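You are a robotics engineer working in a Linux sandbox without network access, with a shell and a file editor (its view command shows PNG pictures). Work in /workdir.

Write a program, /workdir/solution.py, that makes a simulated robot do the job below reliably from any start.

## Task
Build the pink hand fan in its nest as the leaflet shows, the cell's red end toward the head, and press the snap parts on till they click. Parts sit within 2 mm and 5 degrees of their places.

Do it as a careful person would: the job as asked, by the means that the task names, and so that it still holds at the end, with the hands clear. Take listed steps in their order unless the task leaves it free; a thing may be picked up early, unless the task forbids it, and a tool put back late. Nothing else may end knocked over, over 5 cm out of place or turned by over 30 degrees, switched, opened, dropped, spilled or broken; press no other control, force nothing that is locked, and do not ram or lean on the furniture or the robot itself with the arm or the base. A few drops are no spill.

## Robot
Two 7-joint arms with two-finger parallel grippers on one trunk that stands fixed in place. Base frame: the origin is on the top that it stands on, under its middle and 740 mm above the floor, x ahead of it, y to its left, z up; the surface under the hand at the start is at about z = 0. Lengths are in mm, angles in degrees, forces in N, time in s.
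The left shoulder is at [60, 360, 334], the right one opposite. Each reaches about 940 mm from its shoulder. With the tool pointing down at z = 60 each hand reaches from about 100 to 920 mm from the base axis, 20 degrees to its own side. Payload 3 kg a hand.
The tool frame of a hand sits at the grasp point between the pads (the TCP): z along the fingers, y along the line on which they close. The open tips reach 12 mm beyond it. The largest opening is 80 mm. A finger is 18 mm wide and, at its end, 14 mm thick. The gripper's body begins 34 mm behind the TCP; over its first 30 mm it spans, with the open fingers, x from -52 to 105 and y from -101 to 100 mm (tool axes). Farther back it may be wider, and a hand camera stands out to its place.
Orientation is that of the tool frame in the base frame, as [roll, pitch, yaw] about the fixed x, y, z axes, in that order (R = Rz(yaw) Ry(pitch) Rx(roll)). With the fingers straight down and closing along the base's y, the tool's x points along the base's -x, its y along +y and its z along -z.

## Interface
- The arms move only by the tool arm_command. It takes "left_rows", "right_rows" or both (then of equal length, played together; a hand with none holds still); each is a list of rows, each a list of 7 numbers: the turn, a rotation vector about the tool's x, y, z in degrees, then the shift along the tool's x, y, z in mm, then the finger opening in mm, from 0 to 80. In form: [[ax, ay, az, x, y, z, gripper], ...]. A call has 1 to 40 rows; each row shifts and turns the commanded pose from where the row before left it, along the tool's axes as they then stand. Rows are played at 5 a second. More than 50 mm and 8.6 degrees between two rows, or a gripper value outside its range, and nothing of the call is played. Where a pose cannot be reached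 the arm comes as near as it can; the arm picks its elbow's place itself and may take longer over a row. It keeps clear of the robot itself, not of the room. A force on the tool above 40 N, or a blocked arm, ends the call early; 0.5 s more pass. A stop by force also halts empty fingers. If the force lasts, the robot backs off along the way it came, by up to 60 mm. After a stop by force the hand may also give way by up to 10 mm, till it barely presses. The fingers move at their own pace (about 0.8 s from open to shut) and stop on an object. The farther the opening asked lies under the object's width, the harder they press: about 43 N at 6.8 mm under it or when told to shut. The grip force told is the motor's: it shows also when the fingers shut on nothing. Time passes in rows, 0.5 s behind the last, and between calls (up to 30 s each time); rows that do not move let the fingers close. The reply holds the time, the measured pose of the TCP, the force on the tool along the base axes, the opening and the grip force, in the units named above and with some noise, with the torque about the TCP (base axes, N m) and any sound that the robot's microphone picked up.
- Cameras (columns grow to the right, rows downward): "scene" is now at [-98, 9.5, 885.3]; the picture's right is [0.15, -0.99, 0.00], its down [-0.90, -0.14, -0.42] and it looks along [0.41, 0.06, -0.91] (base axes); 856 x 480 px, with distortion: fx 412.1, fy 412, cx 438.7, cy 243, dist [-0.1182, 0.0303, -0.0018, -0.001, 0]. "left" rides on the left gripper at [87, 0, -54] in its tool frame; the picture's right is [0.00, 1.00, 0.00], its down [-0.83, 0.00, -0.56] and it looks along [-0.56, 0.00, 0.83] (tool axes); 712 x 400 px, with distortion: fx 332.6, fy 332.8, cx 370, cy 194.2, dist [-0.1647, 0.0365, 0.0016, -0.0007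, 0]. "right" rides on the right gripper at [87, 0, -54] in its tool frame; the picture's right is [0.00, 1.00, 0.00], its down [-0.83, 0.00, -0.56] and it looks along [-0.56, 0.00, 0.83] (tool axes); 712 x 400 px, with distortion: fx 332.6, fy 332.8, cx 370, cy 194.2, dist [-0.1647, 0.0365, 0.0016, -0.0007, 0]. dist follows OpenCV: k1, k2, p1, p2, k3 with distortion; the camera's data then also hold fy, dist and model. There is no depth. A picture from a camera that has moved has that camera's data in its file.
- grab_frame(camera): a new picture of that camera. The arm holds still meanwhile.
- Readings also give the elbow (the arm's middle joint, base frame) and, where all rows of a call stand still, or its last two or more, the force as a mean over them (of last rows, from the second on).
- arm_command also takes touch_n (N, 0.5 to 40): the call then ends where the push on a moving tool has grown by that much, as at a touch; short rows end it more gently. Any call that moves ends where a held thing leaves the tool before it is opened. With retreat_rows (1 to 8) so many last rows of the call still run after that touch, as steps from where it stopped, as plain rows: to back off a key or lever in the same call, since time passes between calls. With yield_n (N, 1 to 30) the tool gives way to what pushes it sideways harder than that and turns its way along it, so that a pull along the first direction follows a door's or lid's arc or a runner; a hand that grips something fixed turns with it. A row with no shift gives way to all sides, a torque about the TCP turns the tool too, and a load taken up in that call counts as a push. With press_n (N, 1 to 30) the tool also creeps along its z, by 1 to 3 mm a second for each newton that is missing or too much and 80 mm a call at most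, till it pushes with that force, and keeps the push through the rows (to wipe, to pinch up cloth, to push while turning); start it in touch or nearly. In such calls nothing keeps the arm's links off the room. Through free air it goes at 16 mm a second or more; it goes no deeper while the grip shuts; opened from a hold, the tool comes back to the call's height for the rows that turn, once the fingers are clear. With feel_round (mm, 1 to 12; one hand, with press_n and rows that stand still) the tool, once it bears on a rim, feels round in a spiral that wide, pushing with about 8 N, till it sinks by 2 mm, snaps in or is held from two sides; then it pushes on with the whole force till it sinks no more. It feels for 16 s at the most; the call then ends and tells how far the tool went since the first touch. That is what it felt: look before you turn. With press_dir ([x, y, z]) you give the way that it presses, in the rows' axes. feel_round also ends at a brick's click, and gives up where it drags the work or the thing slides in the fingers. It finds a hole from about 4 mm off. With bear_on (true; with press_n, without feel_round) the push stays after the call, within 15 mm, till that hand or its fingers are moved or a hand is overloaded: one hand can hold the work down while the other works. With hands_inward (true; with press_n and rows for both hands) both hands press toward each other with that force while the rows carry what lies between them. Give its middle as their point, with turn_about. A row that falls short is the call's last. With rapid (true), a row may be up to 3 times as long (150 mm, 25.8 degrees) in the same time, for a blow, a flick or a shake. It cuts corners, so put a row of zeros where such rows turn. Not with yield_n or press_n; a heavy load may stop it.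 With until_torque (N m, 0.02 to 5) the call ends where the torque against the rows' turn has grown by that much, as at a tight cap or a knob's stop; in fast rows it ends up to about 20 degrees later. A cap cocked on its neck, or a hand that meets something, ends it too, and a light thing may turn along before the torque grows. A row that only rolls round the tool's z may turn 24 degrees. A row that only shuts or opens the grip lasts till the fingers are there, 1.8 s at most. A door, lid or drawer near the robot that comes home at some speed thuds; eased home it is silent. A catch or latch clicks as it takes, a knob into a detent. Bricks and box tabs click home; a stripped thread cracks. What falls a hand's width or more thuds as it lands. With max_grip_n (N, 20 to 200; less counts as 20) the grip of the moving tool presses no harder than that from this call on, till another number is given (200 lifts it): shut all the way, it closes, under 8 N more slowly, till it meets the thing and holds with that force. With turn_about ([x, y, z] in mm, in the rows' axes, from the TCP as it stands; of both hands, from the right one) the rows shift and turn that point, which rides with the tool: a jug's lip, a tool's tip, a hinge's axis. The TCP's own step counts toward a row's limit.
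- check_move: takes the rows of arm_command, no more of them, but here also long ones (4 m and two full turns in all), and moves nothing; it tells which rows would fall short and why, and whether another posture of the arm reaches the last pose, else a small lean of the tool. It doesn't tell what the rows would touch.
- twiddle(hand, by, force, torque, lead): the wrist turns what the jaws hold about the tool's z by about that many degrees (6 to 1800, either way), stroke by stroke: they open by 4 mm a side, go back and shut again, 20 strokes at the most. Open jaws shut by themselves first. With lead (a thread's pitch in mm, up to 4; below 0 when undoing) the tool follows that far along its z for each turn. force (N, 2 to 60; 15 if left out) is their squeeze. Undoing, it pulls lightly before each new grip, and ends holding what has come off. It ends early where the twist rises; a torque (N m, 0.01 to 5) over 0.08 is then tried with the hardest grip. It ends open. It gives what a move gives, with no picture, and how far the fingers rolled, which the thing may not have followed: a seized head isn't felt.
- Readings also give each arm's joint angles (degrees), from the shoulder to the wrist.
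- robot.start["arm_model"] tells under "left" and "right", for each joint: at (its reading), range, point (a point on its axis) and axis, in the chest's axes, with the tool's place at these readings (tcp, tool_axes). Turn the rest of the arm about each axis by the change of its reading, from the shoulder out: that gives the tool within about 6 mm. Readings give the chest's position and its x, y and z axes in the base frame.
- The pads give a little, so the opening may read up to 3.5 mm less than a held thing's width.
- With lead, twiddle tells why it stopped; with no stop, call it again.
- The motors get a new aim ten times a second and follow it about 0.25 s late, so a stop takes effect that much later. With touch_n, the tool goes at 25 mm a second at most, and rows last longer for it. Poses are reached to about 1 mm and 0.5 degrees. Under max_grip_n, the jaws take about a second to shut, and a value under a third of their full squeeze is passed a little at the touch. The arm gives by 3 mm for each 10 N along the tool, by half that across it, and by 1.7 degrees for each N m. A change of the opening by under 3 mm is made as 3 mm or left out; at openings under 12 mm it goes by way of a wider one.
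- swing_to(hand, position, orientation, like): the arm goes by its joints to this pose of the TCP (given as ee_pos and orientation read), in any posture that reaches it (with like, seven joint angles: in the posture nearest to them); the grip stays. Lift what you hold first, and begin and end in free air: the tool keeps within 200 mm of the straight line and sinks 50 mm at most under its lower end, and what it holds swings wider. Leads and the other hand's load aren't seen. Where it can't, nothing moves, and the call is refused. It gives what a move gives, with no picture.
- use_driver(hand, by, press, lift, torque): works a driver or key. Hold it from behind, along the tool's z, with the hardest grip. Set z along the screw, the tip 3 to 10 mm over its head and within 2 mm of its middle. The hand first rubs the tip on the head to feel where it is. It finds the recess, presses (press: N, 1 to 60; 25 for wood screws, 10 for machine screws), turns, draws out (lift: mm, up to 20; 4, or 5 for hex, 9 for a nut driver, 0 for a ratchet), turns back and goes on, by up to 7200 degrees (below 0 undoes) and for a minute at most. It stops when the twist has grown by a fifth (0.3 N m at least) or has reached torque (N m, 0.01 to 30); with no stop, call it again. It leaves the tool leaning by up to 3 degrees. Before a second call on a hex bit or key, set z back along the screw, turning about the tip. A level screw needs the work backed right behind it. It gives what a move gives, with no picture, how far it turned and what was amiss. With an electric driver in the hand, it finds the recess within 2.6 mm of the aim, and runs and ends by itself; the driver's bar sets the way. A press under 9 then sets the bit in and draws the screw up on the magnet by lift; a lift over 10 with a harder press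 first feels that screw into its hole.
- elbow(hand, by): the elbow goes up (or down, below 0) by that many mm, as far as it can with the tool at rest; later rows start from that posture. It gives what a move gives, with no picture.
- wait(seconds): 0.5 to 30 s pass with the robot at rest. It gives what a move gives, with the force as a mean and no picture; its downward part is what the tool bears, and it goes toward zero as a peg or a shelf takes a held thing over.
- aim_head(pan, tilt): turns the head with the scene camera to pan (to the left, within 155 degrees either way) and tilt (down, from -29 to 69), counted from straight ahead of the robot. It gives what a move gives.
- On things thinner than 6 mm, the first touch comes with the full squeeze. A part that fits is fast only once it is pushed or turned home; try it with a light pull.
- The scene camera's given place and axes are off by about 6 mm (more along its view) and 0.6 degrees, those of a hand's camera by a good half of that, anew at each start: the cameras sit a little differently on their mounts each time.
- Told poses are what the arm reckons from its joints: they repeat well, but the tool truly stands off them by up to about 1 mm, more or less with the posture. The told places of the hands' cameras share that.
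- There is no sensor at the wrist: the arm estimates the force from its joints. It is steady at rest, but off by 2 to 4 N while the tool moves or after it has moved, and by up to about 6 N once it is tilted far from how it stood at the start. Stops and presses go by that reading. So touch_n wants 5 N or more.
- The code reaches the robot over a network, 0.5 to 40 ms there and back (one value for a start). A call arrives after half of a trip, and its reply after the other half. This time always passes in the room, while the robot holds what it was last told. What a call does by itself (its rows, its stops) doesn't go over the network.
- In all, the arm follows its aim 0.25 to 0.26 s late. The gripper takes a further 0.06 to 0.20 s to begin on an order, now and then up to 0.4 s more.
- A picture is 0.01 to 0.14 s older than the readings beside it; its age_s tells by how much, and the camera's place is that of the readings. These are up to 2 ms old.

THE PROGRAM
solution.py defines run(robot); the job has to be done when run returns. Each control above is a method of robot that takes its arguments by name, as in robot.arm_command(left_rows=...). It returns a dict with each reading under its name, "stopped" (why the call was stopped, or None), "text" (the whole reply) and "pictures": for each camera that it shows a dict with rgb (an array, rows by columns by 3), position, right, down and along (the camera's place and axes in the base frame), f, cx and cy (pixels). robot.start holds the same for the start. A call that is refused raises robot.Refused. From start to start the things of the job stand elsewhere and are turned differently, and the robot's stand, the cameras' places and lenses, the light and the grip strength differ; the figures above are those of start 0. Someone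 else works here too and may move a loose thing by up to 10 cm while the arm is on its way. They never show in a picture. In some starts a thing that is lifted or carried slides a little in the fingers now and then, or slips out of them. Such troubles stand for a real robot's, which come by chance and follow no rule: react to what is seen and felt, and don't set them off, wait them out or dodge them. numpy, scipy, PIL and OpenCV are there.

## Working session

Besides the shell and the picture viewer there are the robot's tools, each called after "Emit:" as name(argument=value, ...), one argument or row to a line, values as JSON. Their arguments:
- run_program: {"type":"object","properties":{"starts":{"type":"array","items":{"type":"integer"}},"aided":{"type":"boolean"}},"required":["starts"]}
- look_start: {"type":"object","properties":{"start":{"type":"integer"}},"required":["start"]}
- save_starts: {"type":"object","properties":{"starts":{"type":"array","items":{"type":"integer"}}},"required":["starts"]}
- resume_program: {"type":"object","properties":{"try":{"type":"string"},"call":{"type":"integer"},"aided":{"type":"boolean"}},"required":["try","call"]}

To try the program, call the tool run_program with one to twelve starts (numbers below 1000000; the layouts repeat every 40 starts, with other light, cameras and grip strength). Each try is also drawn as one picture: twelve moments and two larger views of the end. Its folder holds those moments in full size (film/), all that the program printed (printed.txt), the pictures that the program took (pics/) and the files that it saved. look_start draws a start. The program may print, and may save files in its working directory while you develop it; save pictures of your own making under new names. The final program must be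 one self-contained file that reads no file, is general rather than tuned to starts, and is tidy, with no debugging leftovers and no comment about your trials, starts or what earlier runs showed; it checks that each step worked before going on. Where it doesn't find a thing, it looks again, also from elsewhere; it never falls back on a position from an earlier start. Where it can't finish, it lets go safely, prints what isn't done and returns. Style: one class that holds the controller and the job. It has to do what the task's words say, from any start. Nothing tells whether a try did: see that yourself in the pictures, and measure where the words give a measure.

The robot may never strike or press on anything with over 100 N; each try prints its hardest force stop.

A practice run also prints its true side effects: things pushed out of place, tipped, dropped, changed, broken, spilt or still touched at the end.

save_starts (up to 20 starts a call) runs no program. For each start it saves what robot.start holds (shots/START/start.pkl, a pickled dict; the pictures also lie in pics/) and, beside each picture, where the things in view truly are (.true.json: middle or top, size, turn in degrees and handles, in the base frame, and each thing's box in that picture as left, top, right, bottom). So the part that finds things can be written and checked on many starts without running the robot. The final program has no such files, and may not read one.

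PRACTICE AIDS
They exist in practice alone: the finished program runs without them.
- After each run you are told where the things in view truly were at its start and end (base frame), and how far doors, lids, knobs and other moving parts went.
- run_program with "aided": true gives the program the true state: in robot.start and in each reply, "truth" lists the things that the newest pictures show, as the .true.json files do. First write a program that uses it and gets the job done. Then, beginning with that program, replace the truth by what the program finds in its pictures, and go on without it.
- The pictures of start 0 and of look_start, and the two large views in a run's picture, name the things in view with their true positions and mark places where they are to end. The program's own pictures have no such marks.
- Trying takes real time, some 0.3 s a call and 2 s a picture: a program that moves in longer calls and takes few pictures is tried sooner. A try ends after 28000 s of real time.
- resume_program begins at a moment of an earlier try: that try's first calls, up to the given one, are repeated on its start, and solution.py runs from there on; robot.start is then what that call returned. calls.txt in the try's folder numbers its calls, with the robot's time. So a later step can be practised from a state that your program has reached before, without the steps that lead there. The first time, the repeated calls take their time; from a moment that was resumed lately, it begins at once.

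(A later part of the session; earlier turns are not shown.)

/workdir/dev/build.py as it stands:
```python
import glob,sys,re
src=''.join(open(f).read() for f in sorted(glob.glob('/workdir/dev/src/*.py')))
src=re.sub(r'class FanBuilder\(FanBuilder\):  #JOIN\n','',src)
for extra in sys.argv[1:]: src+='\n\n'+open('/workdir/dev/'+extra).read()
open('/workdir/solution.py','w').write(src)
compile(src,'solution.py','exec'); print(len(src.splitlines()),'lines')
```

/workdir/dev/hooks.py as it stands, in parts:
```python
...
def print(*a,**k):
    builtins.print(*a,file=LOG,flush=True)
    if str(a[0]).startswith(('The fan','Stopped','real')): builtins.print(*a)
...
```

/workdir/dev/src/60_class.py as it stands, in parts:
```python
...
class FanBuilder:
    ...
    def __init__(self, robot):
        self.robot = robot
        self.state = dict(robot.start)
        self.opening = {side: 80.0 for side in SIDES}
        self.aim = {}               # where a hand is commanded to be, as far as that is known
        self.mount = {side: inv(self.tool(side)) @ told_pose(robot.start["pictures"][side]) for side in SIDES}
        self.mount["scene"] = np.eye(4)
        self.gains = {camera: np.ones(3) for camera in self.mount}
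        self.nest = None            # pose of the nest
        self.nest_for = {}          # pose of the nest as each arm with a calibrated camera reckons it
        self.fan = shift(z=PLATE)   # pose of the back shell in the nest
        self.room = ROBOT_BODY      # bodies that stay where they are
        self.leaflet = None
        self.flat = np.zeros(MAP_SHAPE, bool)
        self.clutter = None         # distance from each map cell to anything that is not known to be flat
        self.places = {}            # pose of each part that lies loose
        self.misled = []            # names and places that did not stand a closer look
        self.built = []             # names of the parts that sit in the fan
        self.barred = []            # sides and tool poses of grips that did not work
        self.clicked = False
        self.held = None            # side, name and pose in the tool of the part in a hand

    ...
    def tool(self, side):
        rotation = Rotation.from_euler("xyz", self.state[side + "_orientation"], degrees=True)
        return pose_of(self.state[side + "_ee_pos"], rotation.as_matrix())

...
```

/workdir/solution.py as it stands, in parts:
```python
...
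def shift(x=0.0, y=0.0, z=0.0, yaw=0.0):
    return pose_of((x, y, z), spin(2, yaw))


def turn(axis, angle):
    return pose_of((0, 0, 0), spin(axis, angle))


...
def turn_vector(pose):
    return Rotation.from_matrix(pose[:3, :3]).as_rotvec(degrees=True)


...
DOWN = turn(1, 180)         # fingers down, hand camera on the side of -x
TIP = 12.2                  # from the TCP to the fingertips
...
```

Emit:
run_program(
  starts=[20,25,37,28,17,36,21,7],
  aided=true,
)

```text
start 20: the program ran to its end; ended at 751 s after 569 calls; force stops 0; side effects: none; picture: runs/015_start20/film.png
truly, at the start (base frame, mm): fan back shell middle [319.0, 152.0, 10.0], turned -94.0 degrees; small fan motor middle [118.0, -174.0, 13.0], turned -112.0 degrees; switch board middle [345.0, -116.0, 10.0], turned 83.0 degrees; motor clamp ring middle [380.0, -180.0, 5.0], turned 97.0 degrees; six-bladed rotor middle [335.0, -390.0, 7.0], turned 110.0 degrees; front guard middle [380.0, 350.0, 16.0], turned -14.0 degrees; guard badge middle [519.0, -299.0, 5.0], turned 118.0 degrees; rechargeable cell middle [385.0, -249.0, 9.0], turned -27.0 degrees; handle shell middle [189.0, 291.0, 9.0], turned 180.0 degrees; push button middle [152.0, -297.0, 5.0], turned -110.0 degrees; hand fan leaflet middle [577.0, -20.0, 133.0], turned -90.0 degrees; unfinished fan middle [331.0, -513.0, 34.0], turned -93.0 degrees; unfinished fan middle [416.0, -597.0, 34.0], turned -87.0 degrees
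truly, at the end (base frame, mm): fan back shell middle [304.0, -20.0, 20.0], turned -90.0 degrees; six-bladed rotor middle [364.0, -20.0, 37.0], turned 150.0 degrees; front guard middle [364.0, -20.0, 40.0], turned -55.0 degrees; guard badge middle [364.0, -20.0, 53.0], turned 58.0 degrees; handle shell middle [255.0, -20.0, 29.0], turned -90.0 degrees; push button middle [152.0, -297.0, 5.0], turned -110.0 degrees
Stopped: the push button was not found or can't be reached. Not fitted: push button.
real 682 cpu 161

start 25: the program ran to its end; ended at 194 s after 123 calls; force stops 0; side effects: none; picture: runs/015_start25/film.png
truly, at the start (base frame, mm): fan back shell middle [358.0, 191.0, 10.0], turned -86.0 degrees; small fan motor middle [130.0, -263.0, 13.0], turned -141.0 degrees; switch board middle [208.0, 170.0, 10.0], turned -58.0 degrees; motor clamp ring middle [563.0, -244.0, 5.0], turned 42.0 degrees; six-bladed rotor middle [146.0, -56.0, 7.0], turned -12.0 degrees; front guard middle [522.0, 414.0, 16.0], turned -87.0 degrees; guard badge middle [307.0, -348.0, 5.0], turned 127.0 degrees; rechargeable cell middle [327.0, -66.0, 9.0], turned 109.0 degrees; handle shell middle [287.0, 329.0, 9.0], turned -87.0 degrees; push button middle [404.0, -271.0, 5.0], turned -164.0 degrees; hand fan leaflet middle [600.0, 45.0, 133.0], turned -93.0 degrees; cell rest middle [288.0, -135.0, 9.0], turned -90.0 degrees; unfinished fan middle [381.0, -463.0, 34.0], turned -93.0 degrees
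truly, at the end (base frame, mm): fan back shell middle [353.0, 30.0, 20.0], turned -90.0 degrees; small fan motor middle [130.0, -263.0, 13.0], turned -141.0 degrees; switch board middle [208.0, 170.0, 10.0], turned -58.0 degrees; motor clamp ring middle [563.0, -244.0, 5.0], turned 42.0 degrees; six-bladed rotor middle [146.0, -56.0, 7.0], turned -12.0 degrees; front guard middle [522.0, 414.0, 16.0], turned -87.0 degrees; guard badge middle [307.0, -348.0, 5.0], turned 127.0 degrees; rechargeable cell middle [327.0, -66.0, 9.0], turned 109.0 degrees; handle shell middle [287.0, 329.0, 9.0], turned -87.0 degrees; push button middle [404.0, -271.0, 5.0], turned -164.0 degrees
Stopped: the motor was not found or can't be reached. Not fitted: motor, clamp ring, rotor, front guard, badge, cell, switch board, handle shell, push button.
real 215 cpu 54

start 37: the program ran to its end; ended at 257 s after 160 calls; force stops 0; side effects: none; picture: runs/015_start37/film.png
truly, at the start (base frame, mm): fan back shell middle [379.0, 201.0, 10.0], turned -98.0 degrees; small fan motor middle [382.0, -161.0, 13.0], turned -162.0 degrees; switch board middle [382.0, -359.0, 10.0], turned -110.0 degrees; motor clamp ring middle [174.0, -332.0, 5.0], turned 118.0 degrees; six-bladed rotor middle [558.0, -292.0, 7.0], turned -104.0 degrees; front guard middle [503.0, 417.0, 16.0], turned 38.0 degrees; guard badge middle [463.0, -190.0, 5.0], turned 81.0 degrees; rechargeable cell middle [358.0, -249.0, 9.0], turned -9.0 degrees; handle shell middle [207.0, 297.0, 9.0], turned -177.0 degrees; push button middle [436.0, -102.0, 5.0], turned -142.0 degrees; hand fan leaflet middle [620.0, 24.0, 133.0], turned -90.0 degrees; unfinished fan middle [381.0, -463.0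, 34.0], turned -93.0 degrees; unfinished fan middle [466.0, -548.0, 34.0], turned -87.0 degrees; cell rest middle [288.0, -135.0, 9.0], turned -90.0 degrees; unfinished fan middle [291.0, -549.0, 34.0], turned -85.0 degrees; unfinished fan middle [466.0, -628.0, 34.0], turned -92.0 degrees
truly, at the end (base frame, mm): fan back shell middle [354.0, 30.0, 20.0], turned -90.0 degrees; small fan motor middle [413.0, 30.0, 25.0], turned -143.0 degrees; switch board middle [382.0, -359.0, 10.0], turned -110.0 degrees; motor clamp ring middle [174.0, -332.0, 5.0], turned 118.0 degrees; six-bladed rotor middle [558.0, -292.0, 7.0], turned -104.0 degrees; front guard middle [503.0, 417.0, 16.0], turned 38.0 degrees; guard badge middle [463.0, -190.0, 5.0], turned 81.0 degrees; rechargeable cell middle [358.0, -249.0, 9.0], turned -9.0 degrees; handle shell middle [207.0, 297.0, 9.0], turned -177.0 degrees; push button middle [436.0, -102.0, 5.0], turned -142.0 degrees
Stopped: the clamp ring was not found or can't be reached. Not fitted: clamp ring, rotor, front guard, badge, cell, switch board, handle shell, push button.
real 267 cpu 71

start 28: the program ran to its end; ended at 400 s after 306 calls; force stops 1, the hardest at 45 N; side effects: none; picture: runs/015_start28/film.png
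truly, at the start (base frame, mm): fan back shell middle [359.0, 306.0, 10.0], turned -175.0 degrees; small fan motor middle [389.0, -145.0, 13.0], turned -129.0 degrees; switch board middle [388.0, 30.0, 20.0], turned -29.0 degrees; motor clamp ring middle [131.0, 18.0, 5.0], turned 164.0 degrees; six-bladed rotor middle [301.0, -313.0, 7.0], turned -87.0 degrees; front guard middle [493.0, 377.0, 16.0], turned 74.0 degrees; guard badge middle [394.0, -82.0, 5.0], turned -180.0 degrees; rechargeable cell middle [109.0, -257.0, 9.0], turned -90.0 degrees; handle shell middle [152.0, 233.0, 9.0], turned 26.0 degrees; push button middle [460.0, -148.0, 5.0], turned -3.0 degrees; hand fan leaflet middle [627.0, 30.0, 133.0], turned -90.0 degrees; unfinished fan middle [381.0, -463.0, 34.0], turned -93.0 degrees
truly, at the end (base frame, mm): fan back shell middle [354.0, 30.0, 20.0], turned -90.0 degrees; switch board middle [413.0, 153.0, 10.0], turned 0.0 degrees; six-bladed rotor middle [414.0, 30.0, 37.0], turned -30.0 degrees; front guard middle [414.0, 29.0, 40.0], turned 54.0 degrees; guard badge middle [414.0, 29.0, 53.0], turned 120.0 degrees; rechargeable cell middle [109.0, -257.0, 9.0], turned -90.0 degrees; handle shell middle [152.0, 233.0, 9.0], turned 26.0 degrees; push button middle [460.0, -148.0, 5.0], turned -3.0 degrees
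Stopped: the cell was not found or can't be reached. Not fitted: cell, switch board, handle shell, push button.
real 377 cpu 57

start 17: the program ran to its end; ended at 407 s after 309 calls; force stops 0; side effects: none; picture: runs/015_start17/film.png
truly, at the start (base frame, mm): fan back shell middle [227.0, 223.0, 10.0], turned -76.0 degrees; small fan motor middle [59.0, -153.0, 13.0], turned -37.0 degrees; switch board middle [165.0, 26.0, 16.0], turned 167.0 degrees; motor clamp ring middle [379.0, -70.0, 5.0], turned -111.0 degrees; six-bladed rotor middle [322.0, -209.0, 7.0], turned -51.0 degrees; front guard middle [487.0, 422.0, 16.0], turned 112.0 degrees; guard badge middle [56.0, -237.0, 5.0], turned -179.0 degrees; rechargeable cell middle [312.0, 78.0, 19.0], turned -74.0 degrees; handle shell middle [307.0, 403.0, 9.0], turned -171.0 degrees; push button middle [408.0, -338.0, 5.0], turned 129.0 degrees; hand fan leaflet middle [557.0, 77.0, 133.0], turned -88.0 degrees; unfinished fan middle [331.0, -413.0, 34.0], turned -93.0 degrees
truly, at the end (base frame, mm): fan back shell middle [304.0, 80.0, 20.0], turned -90.0 degrees; switch board middle [337.0, -115.0, 10.0], turned 180.0 degrees; six-bladed rotor middle [364.0, 80.0, 37.0], turned -29.0 degrees; front guard middle [364.0, 80.0, 40.0], turned 52.0 degrees; guard badge middle [56.0, -237.0, 5.0], turned -179.0 degrees; rechargeable cell middle [388.0, 210.0, 9.0], turned -89.0 degrees; handle shell middle [307.0, 403.0, 9.0], turned -171.0 degrees; push button middle [408.0, -338.0, 5.0], turned 129.0 degrees
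Stopped: the badge was not found or can't be reached. Not fitted: badge, cell, switch board, handle shell, push button.
real 371 cpu 75

start 36: the program ran to its end; ended at 685 s after 540 calls; force stops 0; side effects: none; picture: runs/015_start36/film.png
truly, at the start (base frame, mm): fan back shell middle [358.0, 110.0, 10.0], turned -86.0 degrees; small fan motor middle [215.0, -374.0, 13.0], turned -65.0 degrees; switch board middle [199.0, 17.0, 10.0], turned -47.0 degrees; motor clamp ring middle [199.0, -253.0, 5.0], turned -32.0 degrees; six-bladed rotor middle [345.0, -397.0, 7.0], turned 35.0 degrees; front guard middle [457.0, 242.0, 16.0], turned 92.0 degrees; guard badge middle [157.0, -85.0, 5.0], turned 171.0 degrees; rechargeable cell middle [108.0, -136.0, 9.0], turned -176.0 degrees; handle shell middle [314.0, 274.0, 9.0], turned -144.0 degrees; hand fan leaflet middle [615.0, -77.0, 133.0], turned -90.0 degrees; unfinished fan middle [381.0, -513.0, 34.0], turned -93.0 degrees; cell rest middle [288.0, -185.0, 9.0], turned -90.0 degrees; unfinished fan middle [466.0, -597.0, 34.0], turned -87.0 degrees
truly, at the end (base frame, mm): fan back shell middle [353.0, -19.0, 20.0], turned -90.0 degrees; switch board middle [341.0, -19.0, 34.0], turned -90.0 degrees; six-bladed rotor middle [413.0, -19.0, 37.0], turned -150.0 degrees; front guard middle [413.0, -19.0, 40.0], turned 112.0 degrees; guard badge middle [413.0, -19.0, 53.0], turned 171.0 degrees; rechargeable cell middle [287.0, -20.0, 24.0], turned -90.0 degrees; handle shell middle [304.0, -19.0, 29.0], turned -90.0 degrees; push button middle [345.0, -19.0, 43.0], turned 123.0 degrees
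The fan is built.
real 639 cpu 98

start 21: the program ran to its end; ended at 451 s after 317 calls; force stops 0; side effects: none; picture: runs/015_start21/film.png
truly, at the start (base frame, mm): fan back shell middle [313.0, 530.0, 10.0], turned -92.0 degrees; small fan motor middle [340.0, 49.0, 13.0], turned 12.0 degrees; switch board middle [280.0, 407.0, 17.0], turned 138.0 degrees; motor clamp ring middle [63.0, 83.0, 5.0], turned 58.0 degrees; six-bladed rotor middle [566.0, 45.0, 7.0], turned 160.0 degrees; front guard middle [449.0, 702.0, 16.0], turned -92.0 degrees; guard badge middle [123.0, 170.0, 5.0], turned -30.0 degrees; rechargeable cell middle [137.0, 492.0, 9.0], turned 134.0 degrees; handle shell middle [177.0, 657.0, 9.0], turned 142.0 degrees; push button middle [133.0, 70.0, 5.0], turned -47.0 degrees; hand fan leaflet middle [618.0, 351.0, 133.0], turned -89.0 degrees; unfinished fan middle [381.0, -163.0, 34.0], turned -93.0 degrees; cell rest middle [288.0, 165.0, 9.0], turned -90.0 degrees; unfinished fan middle [466.0, -248.0, 34.0], turned -87.0 degrees
truly, at the end (base frame, mm): fan back shell middle [353.0, 329.0, 20.0], turned -90.0 degrees; switch board middle [435.0, 455.0, 10.0], turned -90.0 degrees; six-bladed rotor middle [413.0, 329.0, 37.0], turned 151.0 degrees; front guard middle [413.0, 329.0, 40.0], turned -125.0 degrees; guard badge middle [413.0, 329.0, 53.0], turned -100.0 degrees; rechargeable cell middle [137.0, 492.0, 9.0], turned 134.0 degrees; handle shell middle [177.0, 657.0, 9.0], turned 142.0 degrees; push button middle [133.0, 70.0, 5.0], turned -47.0 degrees
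Stopped: the cell was not found or can't be reached. Not fitted: cell, switch board, handle shell, push button.
real 416 cpu 67

start 7: the program ran to its end; ended at 734 s after 565 calls; force stops 0; side effects: none; picture: runs/015_start7/film.png
truly, at the start (base frame, mm): fan back shell middle [371.0, 79.0, 10.0], turned -98.0 degrees; small fan motor middle [441.0, -237.0, 13.0], turned 75.0 degrees; switch board middle [269.0, -375.0, 10.0], turned 132.0 degrees; motor clamp ring middle [404.0, -169.0, 5.0], turned -153.0 degrees; six-bladed rotor middle [363.0, -359.0, 7.0], turned 86.0 degrees; front guard middle [422.0, 219.0, 16.0], turned 175.0 degrees; guard badge middle [309.0, -456.0, 5.0], turned -163.0 degrees; rechargeable cell middle [422.0, -70.0, 19.0], turned 22.0 degrees; handle shell middle [140.0, 211.0, 9.0], turned 100.0 degrees; push button middle [478.0, -175.0, 5.0], turned -63.0 degrees; hand fan leaflet middle [623.0, -60.0, 133.0], turned -90.0 degrees; unfinished fan middle [381.0, -563.0, 34.0], turned -93.0 degrees; unfinished fan middle [466.0, -648.0, 34.0], turned -87.0 degrees; unfinished fan middle [291.0, -649.0, 34.0], turned -85.0 degrees; cell rest middle [288.0, -235.0, 9.0], turned -90.0 degrees; unfinished fan middle [466.0, -728.0, 34.0], turned -92.0 degrees
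truly, at the end (base frame, mm): fan back shell middle [354.0, -70.0, 20.0], turned -90.0 degrees; six-bladed rotor middle [414.0, -70.0, 37.0], turned 150.0 degrees; front guard middle [414.0, -70.0, 40.0], turned 155.0 degrees; guard badge middle [414.0, -70.0, 53.0], turned 136.0 degrees; handle shell middle [305.0, -70.0, 29.0], turned -90.0 degrees; push button middle [478.0, -175.0, 5.0], turned -63.0 degrees
Stopped: the push button was not found or can't be reached. Not fitted: push button.
real 647 cpu 135
```

```bash
cd /workdir; for s in 25 28 21; do echo "#### $s"; awk '/^=====/{buf=""} {buf=buf"\n"$0} END{print buf}' runs/015_start$s/log.txt | cut -c1-170 | head -42; done; grep -h -B4 -A3 STOP runs/015_start28/log.txt | cut -c1-250 | head -30
```

```text
#### 25

===== motor 82 135.2
 grip motor ('left', 626, 'aside', 39, -100, 22, 'off', 20, [65, 33, 16, 127, 0, 0, -23]) 2.5
 fit motor [ 129.83 -263.14   -0.  ] 0 tilt 0 0.98 147
 grip motor ('left', 583, 'aside', 39, -100, 22, 'off', 21, [65, 33, 16, 127, 0, 0, -23]) 2.2
 grip motor ('left', 612, 'aside', 39, -100, 24, 'off', 14, [47, 38, 32, 124, 0, 8, -31]) 2.4
 grip motor ('left', 617, 'aside', 39, -120, 22, 'off', 22, [52, 36, 28, 125, 2, 7, -49]) 2.4
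 grip motor ('left', 622, 'aside', 39, -120, 24, 'off', 23, [68, 33, 13, 129, -2, -4, -39]) 2.5
 grip motor ('left', 627, 'aside', 39, -140, 24, 'off', 17, [52, 36, 28, 126, -1, 3, -65]) 2.5
 fit motor [ 130.07 -262.95    0.  ] 0 tilt 0 0.89 134
 grip motor ('left', 614, 'aside', 39, -140, 24, 'off', 17, [52, 36, 28, 126, -1, 3, -65]) 2.1
 grip motor ('left', 621, 'aside', 39, -160, 22, 'off', 20, [51, 38, 29, 115, 10, 30, -95]) 2.4
 fit motor [ 129.7  -263.39    0.  ] 0 tilt 0 0.93 140
 grip motor ('left', 612, 'aside', 39, -160, 22, 'off', 21, [51, 38, 29, 115, 10, 30, -95]) 2.4
 grip motor ('left', 636, 'aside', 39, -160, 12, 'off', 29, [67, 33, 13, 116, 10, 30, -91]) 1.9
 grip motor ('left', 642, 'aside', 39, -140, 22, 'off', 22, [52, 36, 28, 121, 14, 18, -79]) 2.5
 fit motor [ 129.86 -263.14    0.  ] 0 tilt 0 0.91 135
 grip motor ('left', 634, 'aside', 39, -140, 22, 'off', 22, [54, 35, 26, 120, 17, 18, -81]) 2.2
Stopped: the motor was not found or can't be reached. Not fitted: motor, clamp ring, rotor, front guard, badge, cell, switch board, handle shell, push button.
real 215 cpu 54
#### 28

===== cell 275 380.5
 grip cell ('left', 718, 'aside', 80, -99, 22, 'off', 28, [69, 31, 14, 131, -1, -2, -19]) 0.8
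 fit cell [ 108.12 -257.96   -0.  ] -1 tilt 0 0.89 101
 grip cell ('left', 860, 'aside', 33, -1, 36, 'off', 45, [74, 37, -1, 108, 43, 57, 41]) 0.9
 fit cell [ 108.23 -257.62    0.01] 0 tilt 0 0.98 110
 grip cell ('left', 807, 'aside', 33, 0, 36, 'off', 45, [74, 37, -2, 108, 44, 57, 41]) 0.8
 grip cell None 0.9
Stopped: the cell was not found or can't be reached. Not fitted: cell, switch board, handle shell, push button.
real 377 cpu 57
#### 21

===== cell 291 429.1
 search cell
survey 294 rest(289,166) button(135,70) board(439,456)
 search -> True
 grip cell None 1.0
Stopped: the cell was not found or can't be reached. Not fitted: cell, switch board, handle shell, push button.
real 416 cpu 67
 take True 188 24.3 30.4
 slide True [-0.  0. -0.] [0.72 0.72 0.72 0.72] ('TRUE', [-0.1, 0.1, 13.2], 0, 81)
 fan [ 0.24 -0.1  -0.12  0.12] [ 0.37  0.28 -0.26]
 lower 1.3 [[-0.3, 0.1, -0.2], [-0.1, -0.2, 0.5], [0.3, -0.4, 4.3]] [-0.1  0.1  0.2] 196
  STOP 204 arm_command stopped in row 1 (left hand): the force on the tool passed its limit at 45 N (the readings are from after the stop); the commanded pose is now the measured one
 press True 1.0/6 1.0/7 0.7/10 0.7/14 0.9/16 0.9/18 0.8/20 -0.1/1 0.9/-1 [ 0.09 -0.61]
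 insert True ([414.0, 30.0, 37.0], [30.0, 44.0], -30.0, 0)
===== front guard 207 305.0
```

```bash
cd /workdir && sed -n 80,110p runs/015_start25/calls.txt | cut -c1-220; cat dev/x3.py
```

```text
80 129.3 s arm_command
81 130.1 s arm_command
82 130.8 s arm_command
83 131.5 s arm_command
84 132.2 s arm_command
85 133.7 s arm_command
86 135.2 s arm_command
87 138.6 s arm_command
88 139.5 s swing_to
89 142.4 s swing_to
90 144.5 s swing_to
91 146.8 s swing_to
92 147.8 s wait
93 147.8 s grab_frame
94 150.9 s arm_command
95 150.9 s check_move
96 154.1 s arm_command
97 154.1 s check_move
98 157.2 s arm_command
99 157.2 s check_move
100 160.4 s arm_command
101 160.4 s check_move
102 163.6 s arm_command
103 165.3 s swing_to
104 166.4 s wait
105 166.4 s grab_frame
106 169.4 s arm_command
107 169.5 s check_move
108 172.6 s arm_command
109 174.1 s swing_to
110 175.1 s wait
class X(Dev):
    def go(s,side,q):
        pose=tool_at(side,q); ang=Rotation.from_matrix(pose[:3,:3]).as_euler('xyz',degrees=True)
        try: r=FanBuilder.call(s,'swing_to',hand=side,position=pose[:3,3].tolist(),orientation=ang.tolist(),like=q.tolist()); ok=True
        except s.robot.Refused: ok=False
        s.data.append(dict(side=side,goal=q,ok=ok,left=s.joints('left'),right=s.joints('right'),tag=s.tag,w=s.opening[side]))
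        if ok and r['stopped']: print('STOPPED',r['stopped'])
        return ok
    def pose(s,phi,r,z,lean,cam):
        return shift(60,-360,0,phi)@shift(r,0,z-TIP)@turn(1,lean)@shift(yaw=cam+180)@DOWN@shift(z=-TIP)
    def probe(s,side,phi,lean,cam,q1,z=16,flip=None):
        s.tag=(side,phi,lean,cam,q1,z); hi=215.
        def pick(p,near=None):
            f=postures(side,p,3)
            if flip is not None: f=f[(np.abs(f[:,4])>90)==flip]
            if not len(f): return None
            return f[(strain(f) if near is None else norm(f-near,axis=1)+.3*strain(f)).argmin()]
        q0=pick(s.pose(phi,150,z,lean,cam))
        if q0 is None: return print(s.tag,'no ik')
        q=pick(s.pose(phi,hi,z+60,lean,cam),q0)
        if q is None or norm(q-q0)>60: return print(s.tag,'no ik2')
        if not s.travel(side,q): return print(s.tag,'no way')
        home=q; lo=75.
        for _ in range(6):
            r=(lo+hi)/2; q=pick(s.pose(phi,r,z,lean,cam),q0)
            if q is not None and s.go(side,q): hi=r
            else: lo=r
        txt=s.robot.check_move(**{side+'_rows':s.rows_to(side,shift(*(spin(2,phi)@[-60,0,0]))@s.tool(side),2.0)})['text']
        import re; m=re.search(r'rows? (\d+)',txt)
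        print(s.tag,round(hi),np.round(s.joints(side)).astype(int).tolist(),txt[:130] if s.k<3 else (m and m.group(1),txt.split(':')[1][:40] if ':' in txt else txt[:40])); s.k+=1
        s.go(side,home)
    def build(s):
        s.data=[]; s.k=0; s.get_bearings(); s.clutter=None
        s.room=s.room[len(ROBOT_BODY):]+ROBOT_BODY[:3]+[prism(circle(40,60,y),0,400) for y in (360,-360)]
        for side in SIDES: s.set_fingers(side,36); s.park(side)
        for phi in (10,55):
            for q1 in (0,phi):
                s.travel('left',PARKED); s.go('right',PARKED+(q1,0,0,0,0,0,0))
                for cam,leans in ((0,(0,12,22)),(45,(0,20)),(-45,(0,20)),(90,(0,20)),(180,(0,24,45))):
                    for lean in leans: s.probe('left',phi,lean,cam,q1)
        s.travel('left',PARKED); s.go('right',PARKED)
        for cam,leans in ((0,(0,12,22)),(60,(0,20)),(-60,(0,20)),(180,(0,24,45))):
            for lean in leans: s.probe('right',30,lean,cam,0,flip=True)
def run(robot):
    x=X(robot)
    try: x.build()
    finally: pickle.dump(x.data,open('data.pkl','wb'))
```

```bash
cd /workdir && cat > dev/x4.py <<'E'
class X(Dev):
    def pose(s,phi,r,z,lean,cam,side_lean=0):
        return shift(60,-360,0,phi)@shift(r,0,z)@turn(1,lean)@turn(0,side_lean)@shift(yaw=cam+180)@DOWN@shift(z=-TIP)
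    def ask(s,side,poses,w):
        rows=[]; at=s.tool(side)
        for p in poses:
            d=inv(at)@p; rows.append([*turn_vector(d).tolist(),*d[:3,3].tolist(),w]); at=p
        return s.robot.check_move(**{side+'_rows':rows})['text']
    def limit(s,side,phi,lean,cam,w=39,z=6,sl=0,say=False):
        out=s.pose(phi,230,z+20,lean,cam,sl); pre=[shift(60,60,20)@s.tool(side),out]
        t=s.ask(side,pre,w)
        if 'fall short' in t: return 'x'
        lo,hi=70.,230.
        for _ in range(7):
            r=(lo+hi)/2; t=s.ask(side,pre+[s.pose(phi,r,z,lean,cam,sl)],w)
            if say: print(round(r),t)
            if 'fall short' in t: lo=r
            else: hi=r
        return round(hi)
    def build(s):
        s.limit('left',55,22,0,say=True)
        for cam in (0,20,-20,45,-45,90,135,160,180):
            print('cam',cam,[(lean,s.limit('left',55,lean,cam)) for lean in (0,12,22,30,40,50,60)])
        print('w',[(w,s.limit('left',55,22,0,w),s.limit('left',55,50,0,w)) for w in (0,20,80)])
        print('phi',[(phi,s.limit('left',phi,22,0)) for phi in (15,35,75,90,110)])
        print('z',[(z,s.limit('left',55,22,0,z=z)) for z in (0,20,50,100,150)])
        for r in (200,160,140,120): print('own',r,s.ask('right',[s.pose(40,r,6,22,0)],39))
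def run(robot):
    X(robot).build()
E
sed -i 's/        self.mount = {side: inv(self.tool(side)) @ told_pose(robot.start\["pictures"\]\[side\]) for side in SIDES}/&/' dev/src/60_class.py; python dev/build.py hooks.py x4.py; sed -i 's/self.mount = {side: inv(self.tool(side)) @ told_pose(robot.start\["pictures"\]\[side\]) for side in SIDES}/self.mount = {side: np.eye(4) for side in SIDES}/' solution.py
```

```text
1542 lines
```

Emit:
resume_program(
  try="015_start25",
  call=94,
)

```text
start 25: the program ran to its end; ended at 157 s after 630 calls; force stops 0; side effects: none; picture: runs/016_start25/film.png
truly, at the start (base frame, mm): fan back shell middle [358.0, 191.0, 10.0], turned -86.0 degrees; small fan motor middle [130.0, -263.0, 13.0], turned -141.0 degrees; switch board middle [208.0, 170.0, 10.0], turned -58.0 degrees; motor clamp ring middle [563.0, -244.0, 5.0], turned 42.0 degrees; six-bladed rotor middle [146.0, -56.0, 7.0], turned -12.0 degrees; front guard middle [522.0, 414.0, 16.0], turned -87.0 degrees; guard badge middle [307.0, -348.0, 5.0], turned 127.0 degrees; rechargeable cell middle [327.0, -66.0, 9.0], turned 109.0 degrees; handle shell middle [287.0, 329.0, 9.0], turned -87.0 degrees; push button middle [404.0, -271.0, 5.0], turned -164.0 degrees; hand fan leaflet middle [600.0, 45.0, 133.0], turned -93.0 degrees; cell rest middle [288.0, -135.0, 9.0], turned -90.0 degrees; unfinished fan middle [381.0, -463.0, 34.0], turned -93.0 degrees
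truly, at the end (base frame, mm): fan back shell middle [353.0, 30.0, 20.0], turned -90.0 degrees; switch board middle [208.0, 170.0, 10.0], turned -58.0 degrees; motor clamp ring middle [563.0, -244.0, 5.0], turned 42.0 degrees; six-bladed rotor middle [146.0, -56.0, 7.0], turned -12.0 degrees; front guard middle [522.0, 414.0, 16.0], turned -87.0 degrees; guard badge middle [307.0, -348.0, 5.0], turned 127.0 degrees; rechargeable cell middle [327.0, -66.0, 9.0], turned 109.0 degrees; handle shell middle [287.0, 329.0, 9.0], turned -87.0 degrees; push button middle [404.0, -271.0, 5.0], turned -164.0 degrees; cell rest middle [288.0, -135.0, 9.0], turned -90.0 degrees; unfinished fan middle [381.0, -463.0, 34.0], turned -93.0 degrees; unfinished fan middle [291.0, -549.0, 34.0], turned -85.0 degrees; unfinished fan middle [291.0, -622.0, 34.0], turned -94.0 degrees
```

```bash
cd /workdir && cut -c1-520 runs/016_start25/log.txt
```

```text
150 every row is in reach
110 left hand would fall short: row 3 (row 3: the arm would meet the robot's body; short by 23.0 mm and 0.0 degrees; no clear posture reaches the last pose from here; it does with the tool turned by [-29.0, -4.0, 8.0] degrees about the base axes)
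130 every row is in reach
120 left hand would fall short: row 3 (row 3: the arm would meet the robot's body; short by 12.0 mm and 0.0 degrees; no clear posture reaches the last pose from here; it does with the tool turned by [-14.0, -2.0, 4.0] degrees about the base axes)
125 left hand would fall short: row 3 (row 3: the arm would meet the robot's body; short by 7.0 mm and 0.0 degrees; no clear posture reaches the last pose from here; it does with the tool turned by [-14.0, -2.0, 4.0] degrees about the base axes)
128 left hand would fall short: row 3 (row 3: the arm would meet the robot's body; short by 4.0 mm and 0.0 degrees; no clear posture reaches the last pose from here; it does with the tool turned by [-14.0, -2.0, 4.0] degrees about the base axes)
129 every row is in reach
cam 0 [(0, 155), (12, 141), (22, 129), (30, 120), (40, 106), (50, 92), (60, 79)]
cam 20 [(0, 158), (12, 144), (22, 131), (30, 122), (40, 108), (50, 96), (60, 91)]
cam -20 [(0, 158), (12, 144), (22, 131), (30, 122), (40, 108), (50, 98), (60, 92)]
cam 45 [(0, 165), (12, 151), (22, 139), (30, 128), (40, 118), (50, 116), (60, 115)]
cam -45 [(0, 176), (12, 154), (22, 140), (30, 129), (40, 118), (50, 116), (60, 115)]
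cam 90 [(0, 208), (12, 189), (22, 175), (30, 162), (40, 144), (50, 126), (60, 121)]
cam 135 [(0, 166), (12, 151), (22, 139), (30, 129), (40, 118), (50, 116), (60, 115)]
cam 160 [(0, 206), (12, 188), (22, 168), (30, 151), (40, 134), (50, 114), (60, 94)]
cam 180 [(0, 212), (12, 192), (22, 174), (30, 156), (40, 136), (50, 118), (60, 98)]
w [(0, 129, 92), (20, 129, 92), (80, 129, 92)]
phi [(15, 128), (35, 129), (75, 129), (90, 'x'), (110, 'x')]
z [(0, 129), (20, 129), (50, 129), (100, 109), (150, 102)]
own 200 right hand would fall short: row 1 (row 1: the arm would meet the other arm; short by 188.0 mm and 39.0 degrees; no clear posture reaches the last pose from here; it does with the tool turned by [-10.0, 12.0, 0.0] degrees about the base axes)
own 160 right hand would fall short: row 1 (row 1: the arm would meet the other arm; short by 213.0 mm and 44.0 degrees; no clear posture reaches the last pose from here; it does with the tool turned by [29.0, -4.0, -8.0] degrees about the base axes)
own 140 right hand would fall short: row 1 (row 1: the arm would meet the robot's body; short by 238.0 mm and 49.0 degrees; no clear posture reaches the last pose from here)
own 120 right hand would fall short: row 1 (row 1: the arm would meet the robot's body; short by 270.0 mm and 56.0 degrees; no clear posture reaches the last pose from here)
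```

```bash
cd /workdir; ls; ls dev dev/src; wc -l dev/src/*
```

```text
dev
keep
pics
runs
shots
solution.py
start0
dev:
backcams.pkl
base.py
build.py
dims.py
e1.py
e2.py
e3.py
e4.py
ed.py
edge.py
f_nest.py
f_parts.py
f_parts2.py
f_parts3.py
fx37.pkl
hooks.py
kin.py
lib.py
nest37.pkl
nests.pkl
src
t.py
t1.py
t2.py
t3.py
t_edge.py
t_fan.py
t_held.py
t_nest.py
t_plan.py
t_slide.py
t_spot.py
tools.py
truth.py
vt.py
x1.py
x2.py
x3.py
x4.py

dev/src:
00_head.py
10_geom.py
20_arm.py
30_edges.py
40_parts.py
50_maps.py
60_class.py
70_calib.py
80_job.py
   16 dev/src/00_head.py
   72 dev/src/10_geom.py
  121 dev/src/20_arm.py
  193 dev/src/30_edges.py
  137 dev/src/40_parts.py
  117 dev/src/50_maps.py
  222 dev/src/60_class.py
  173 dev/src/70_calib.py
  381 dev/src/80_job.py
 1432 total
```

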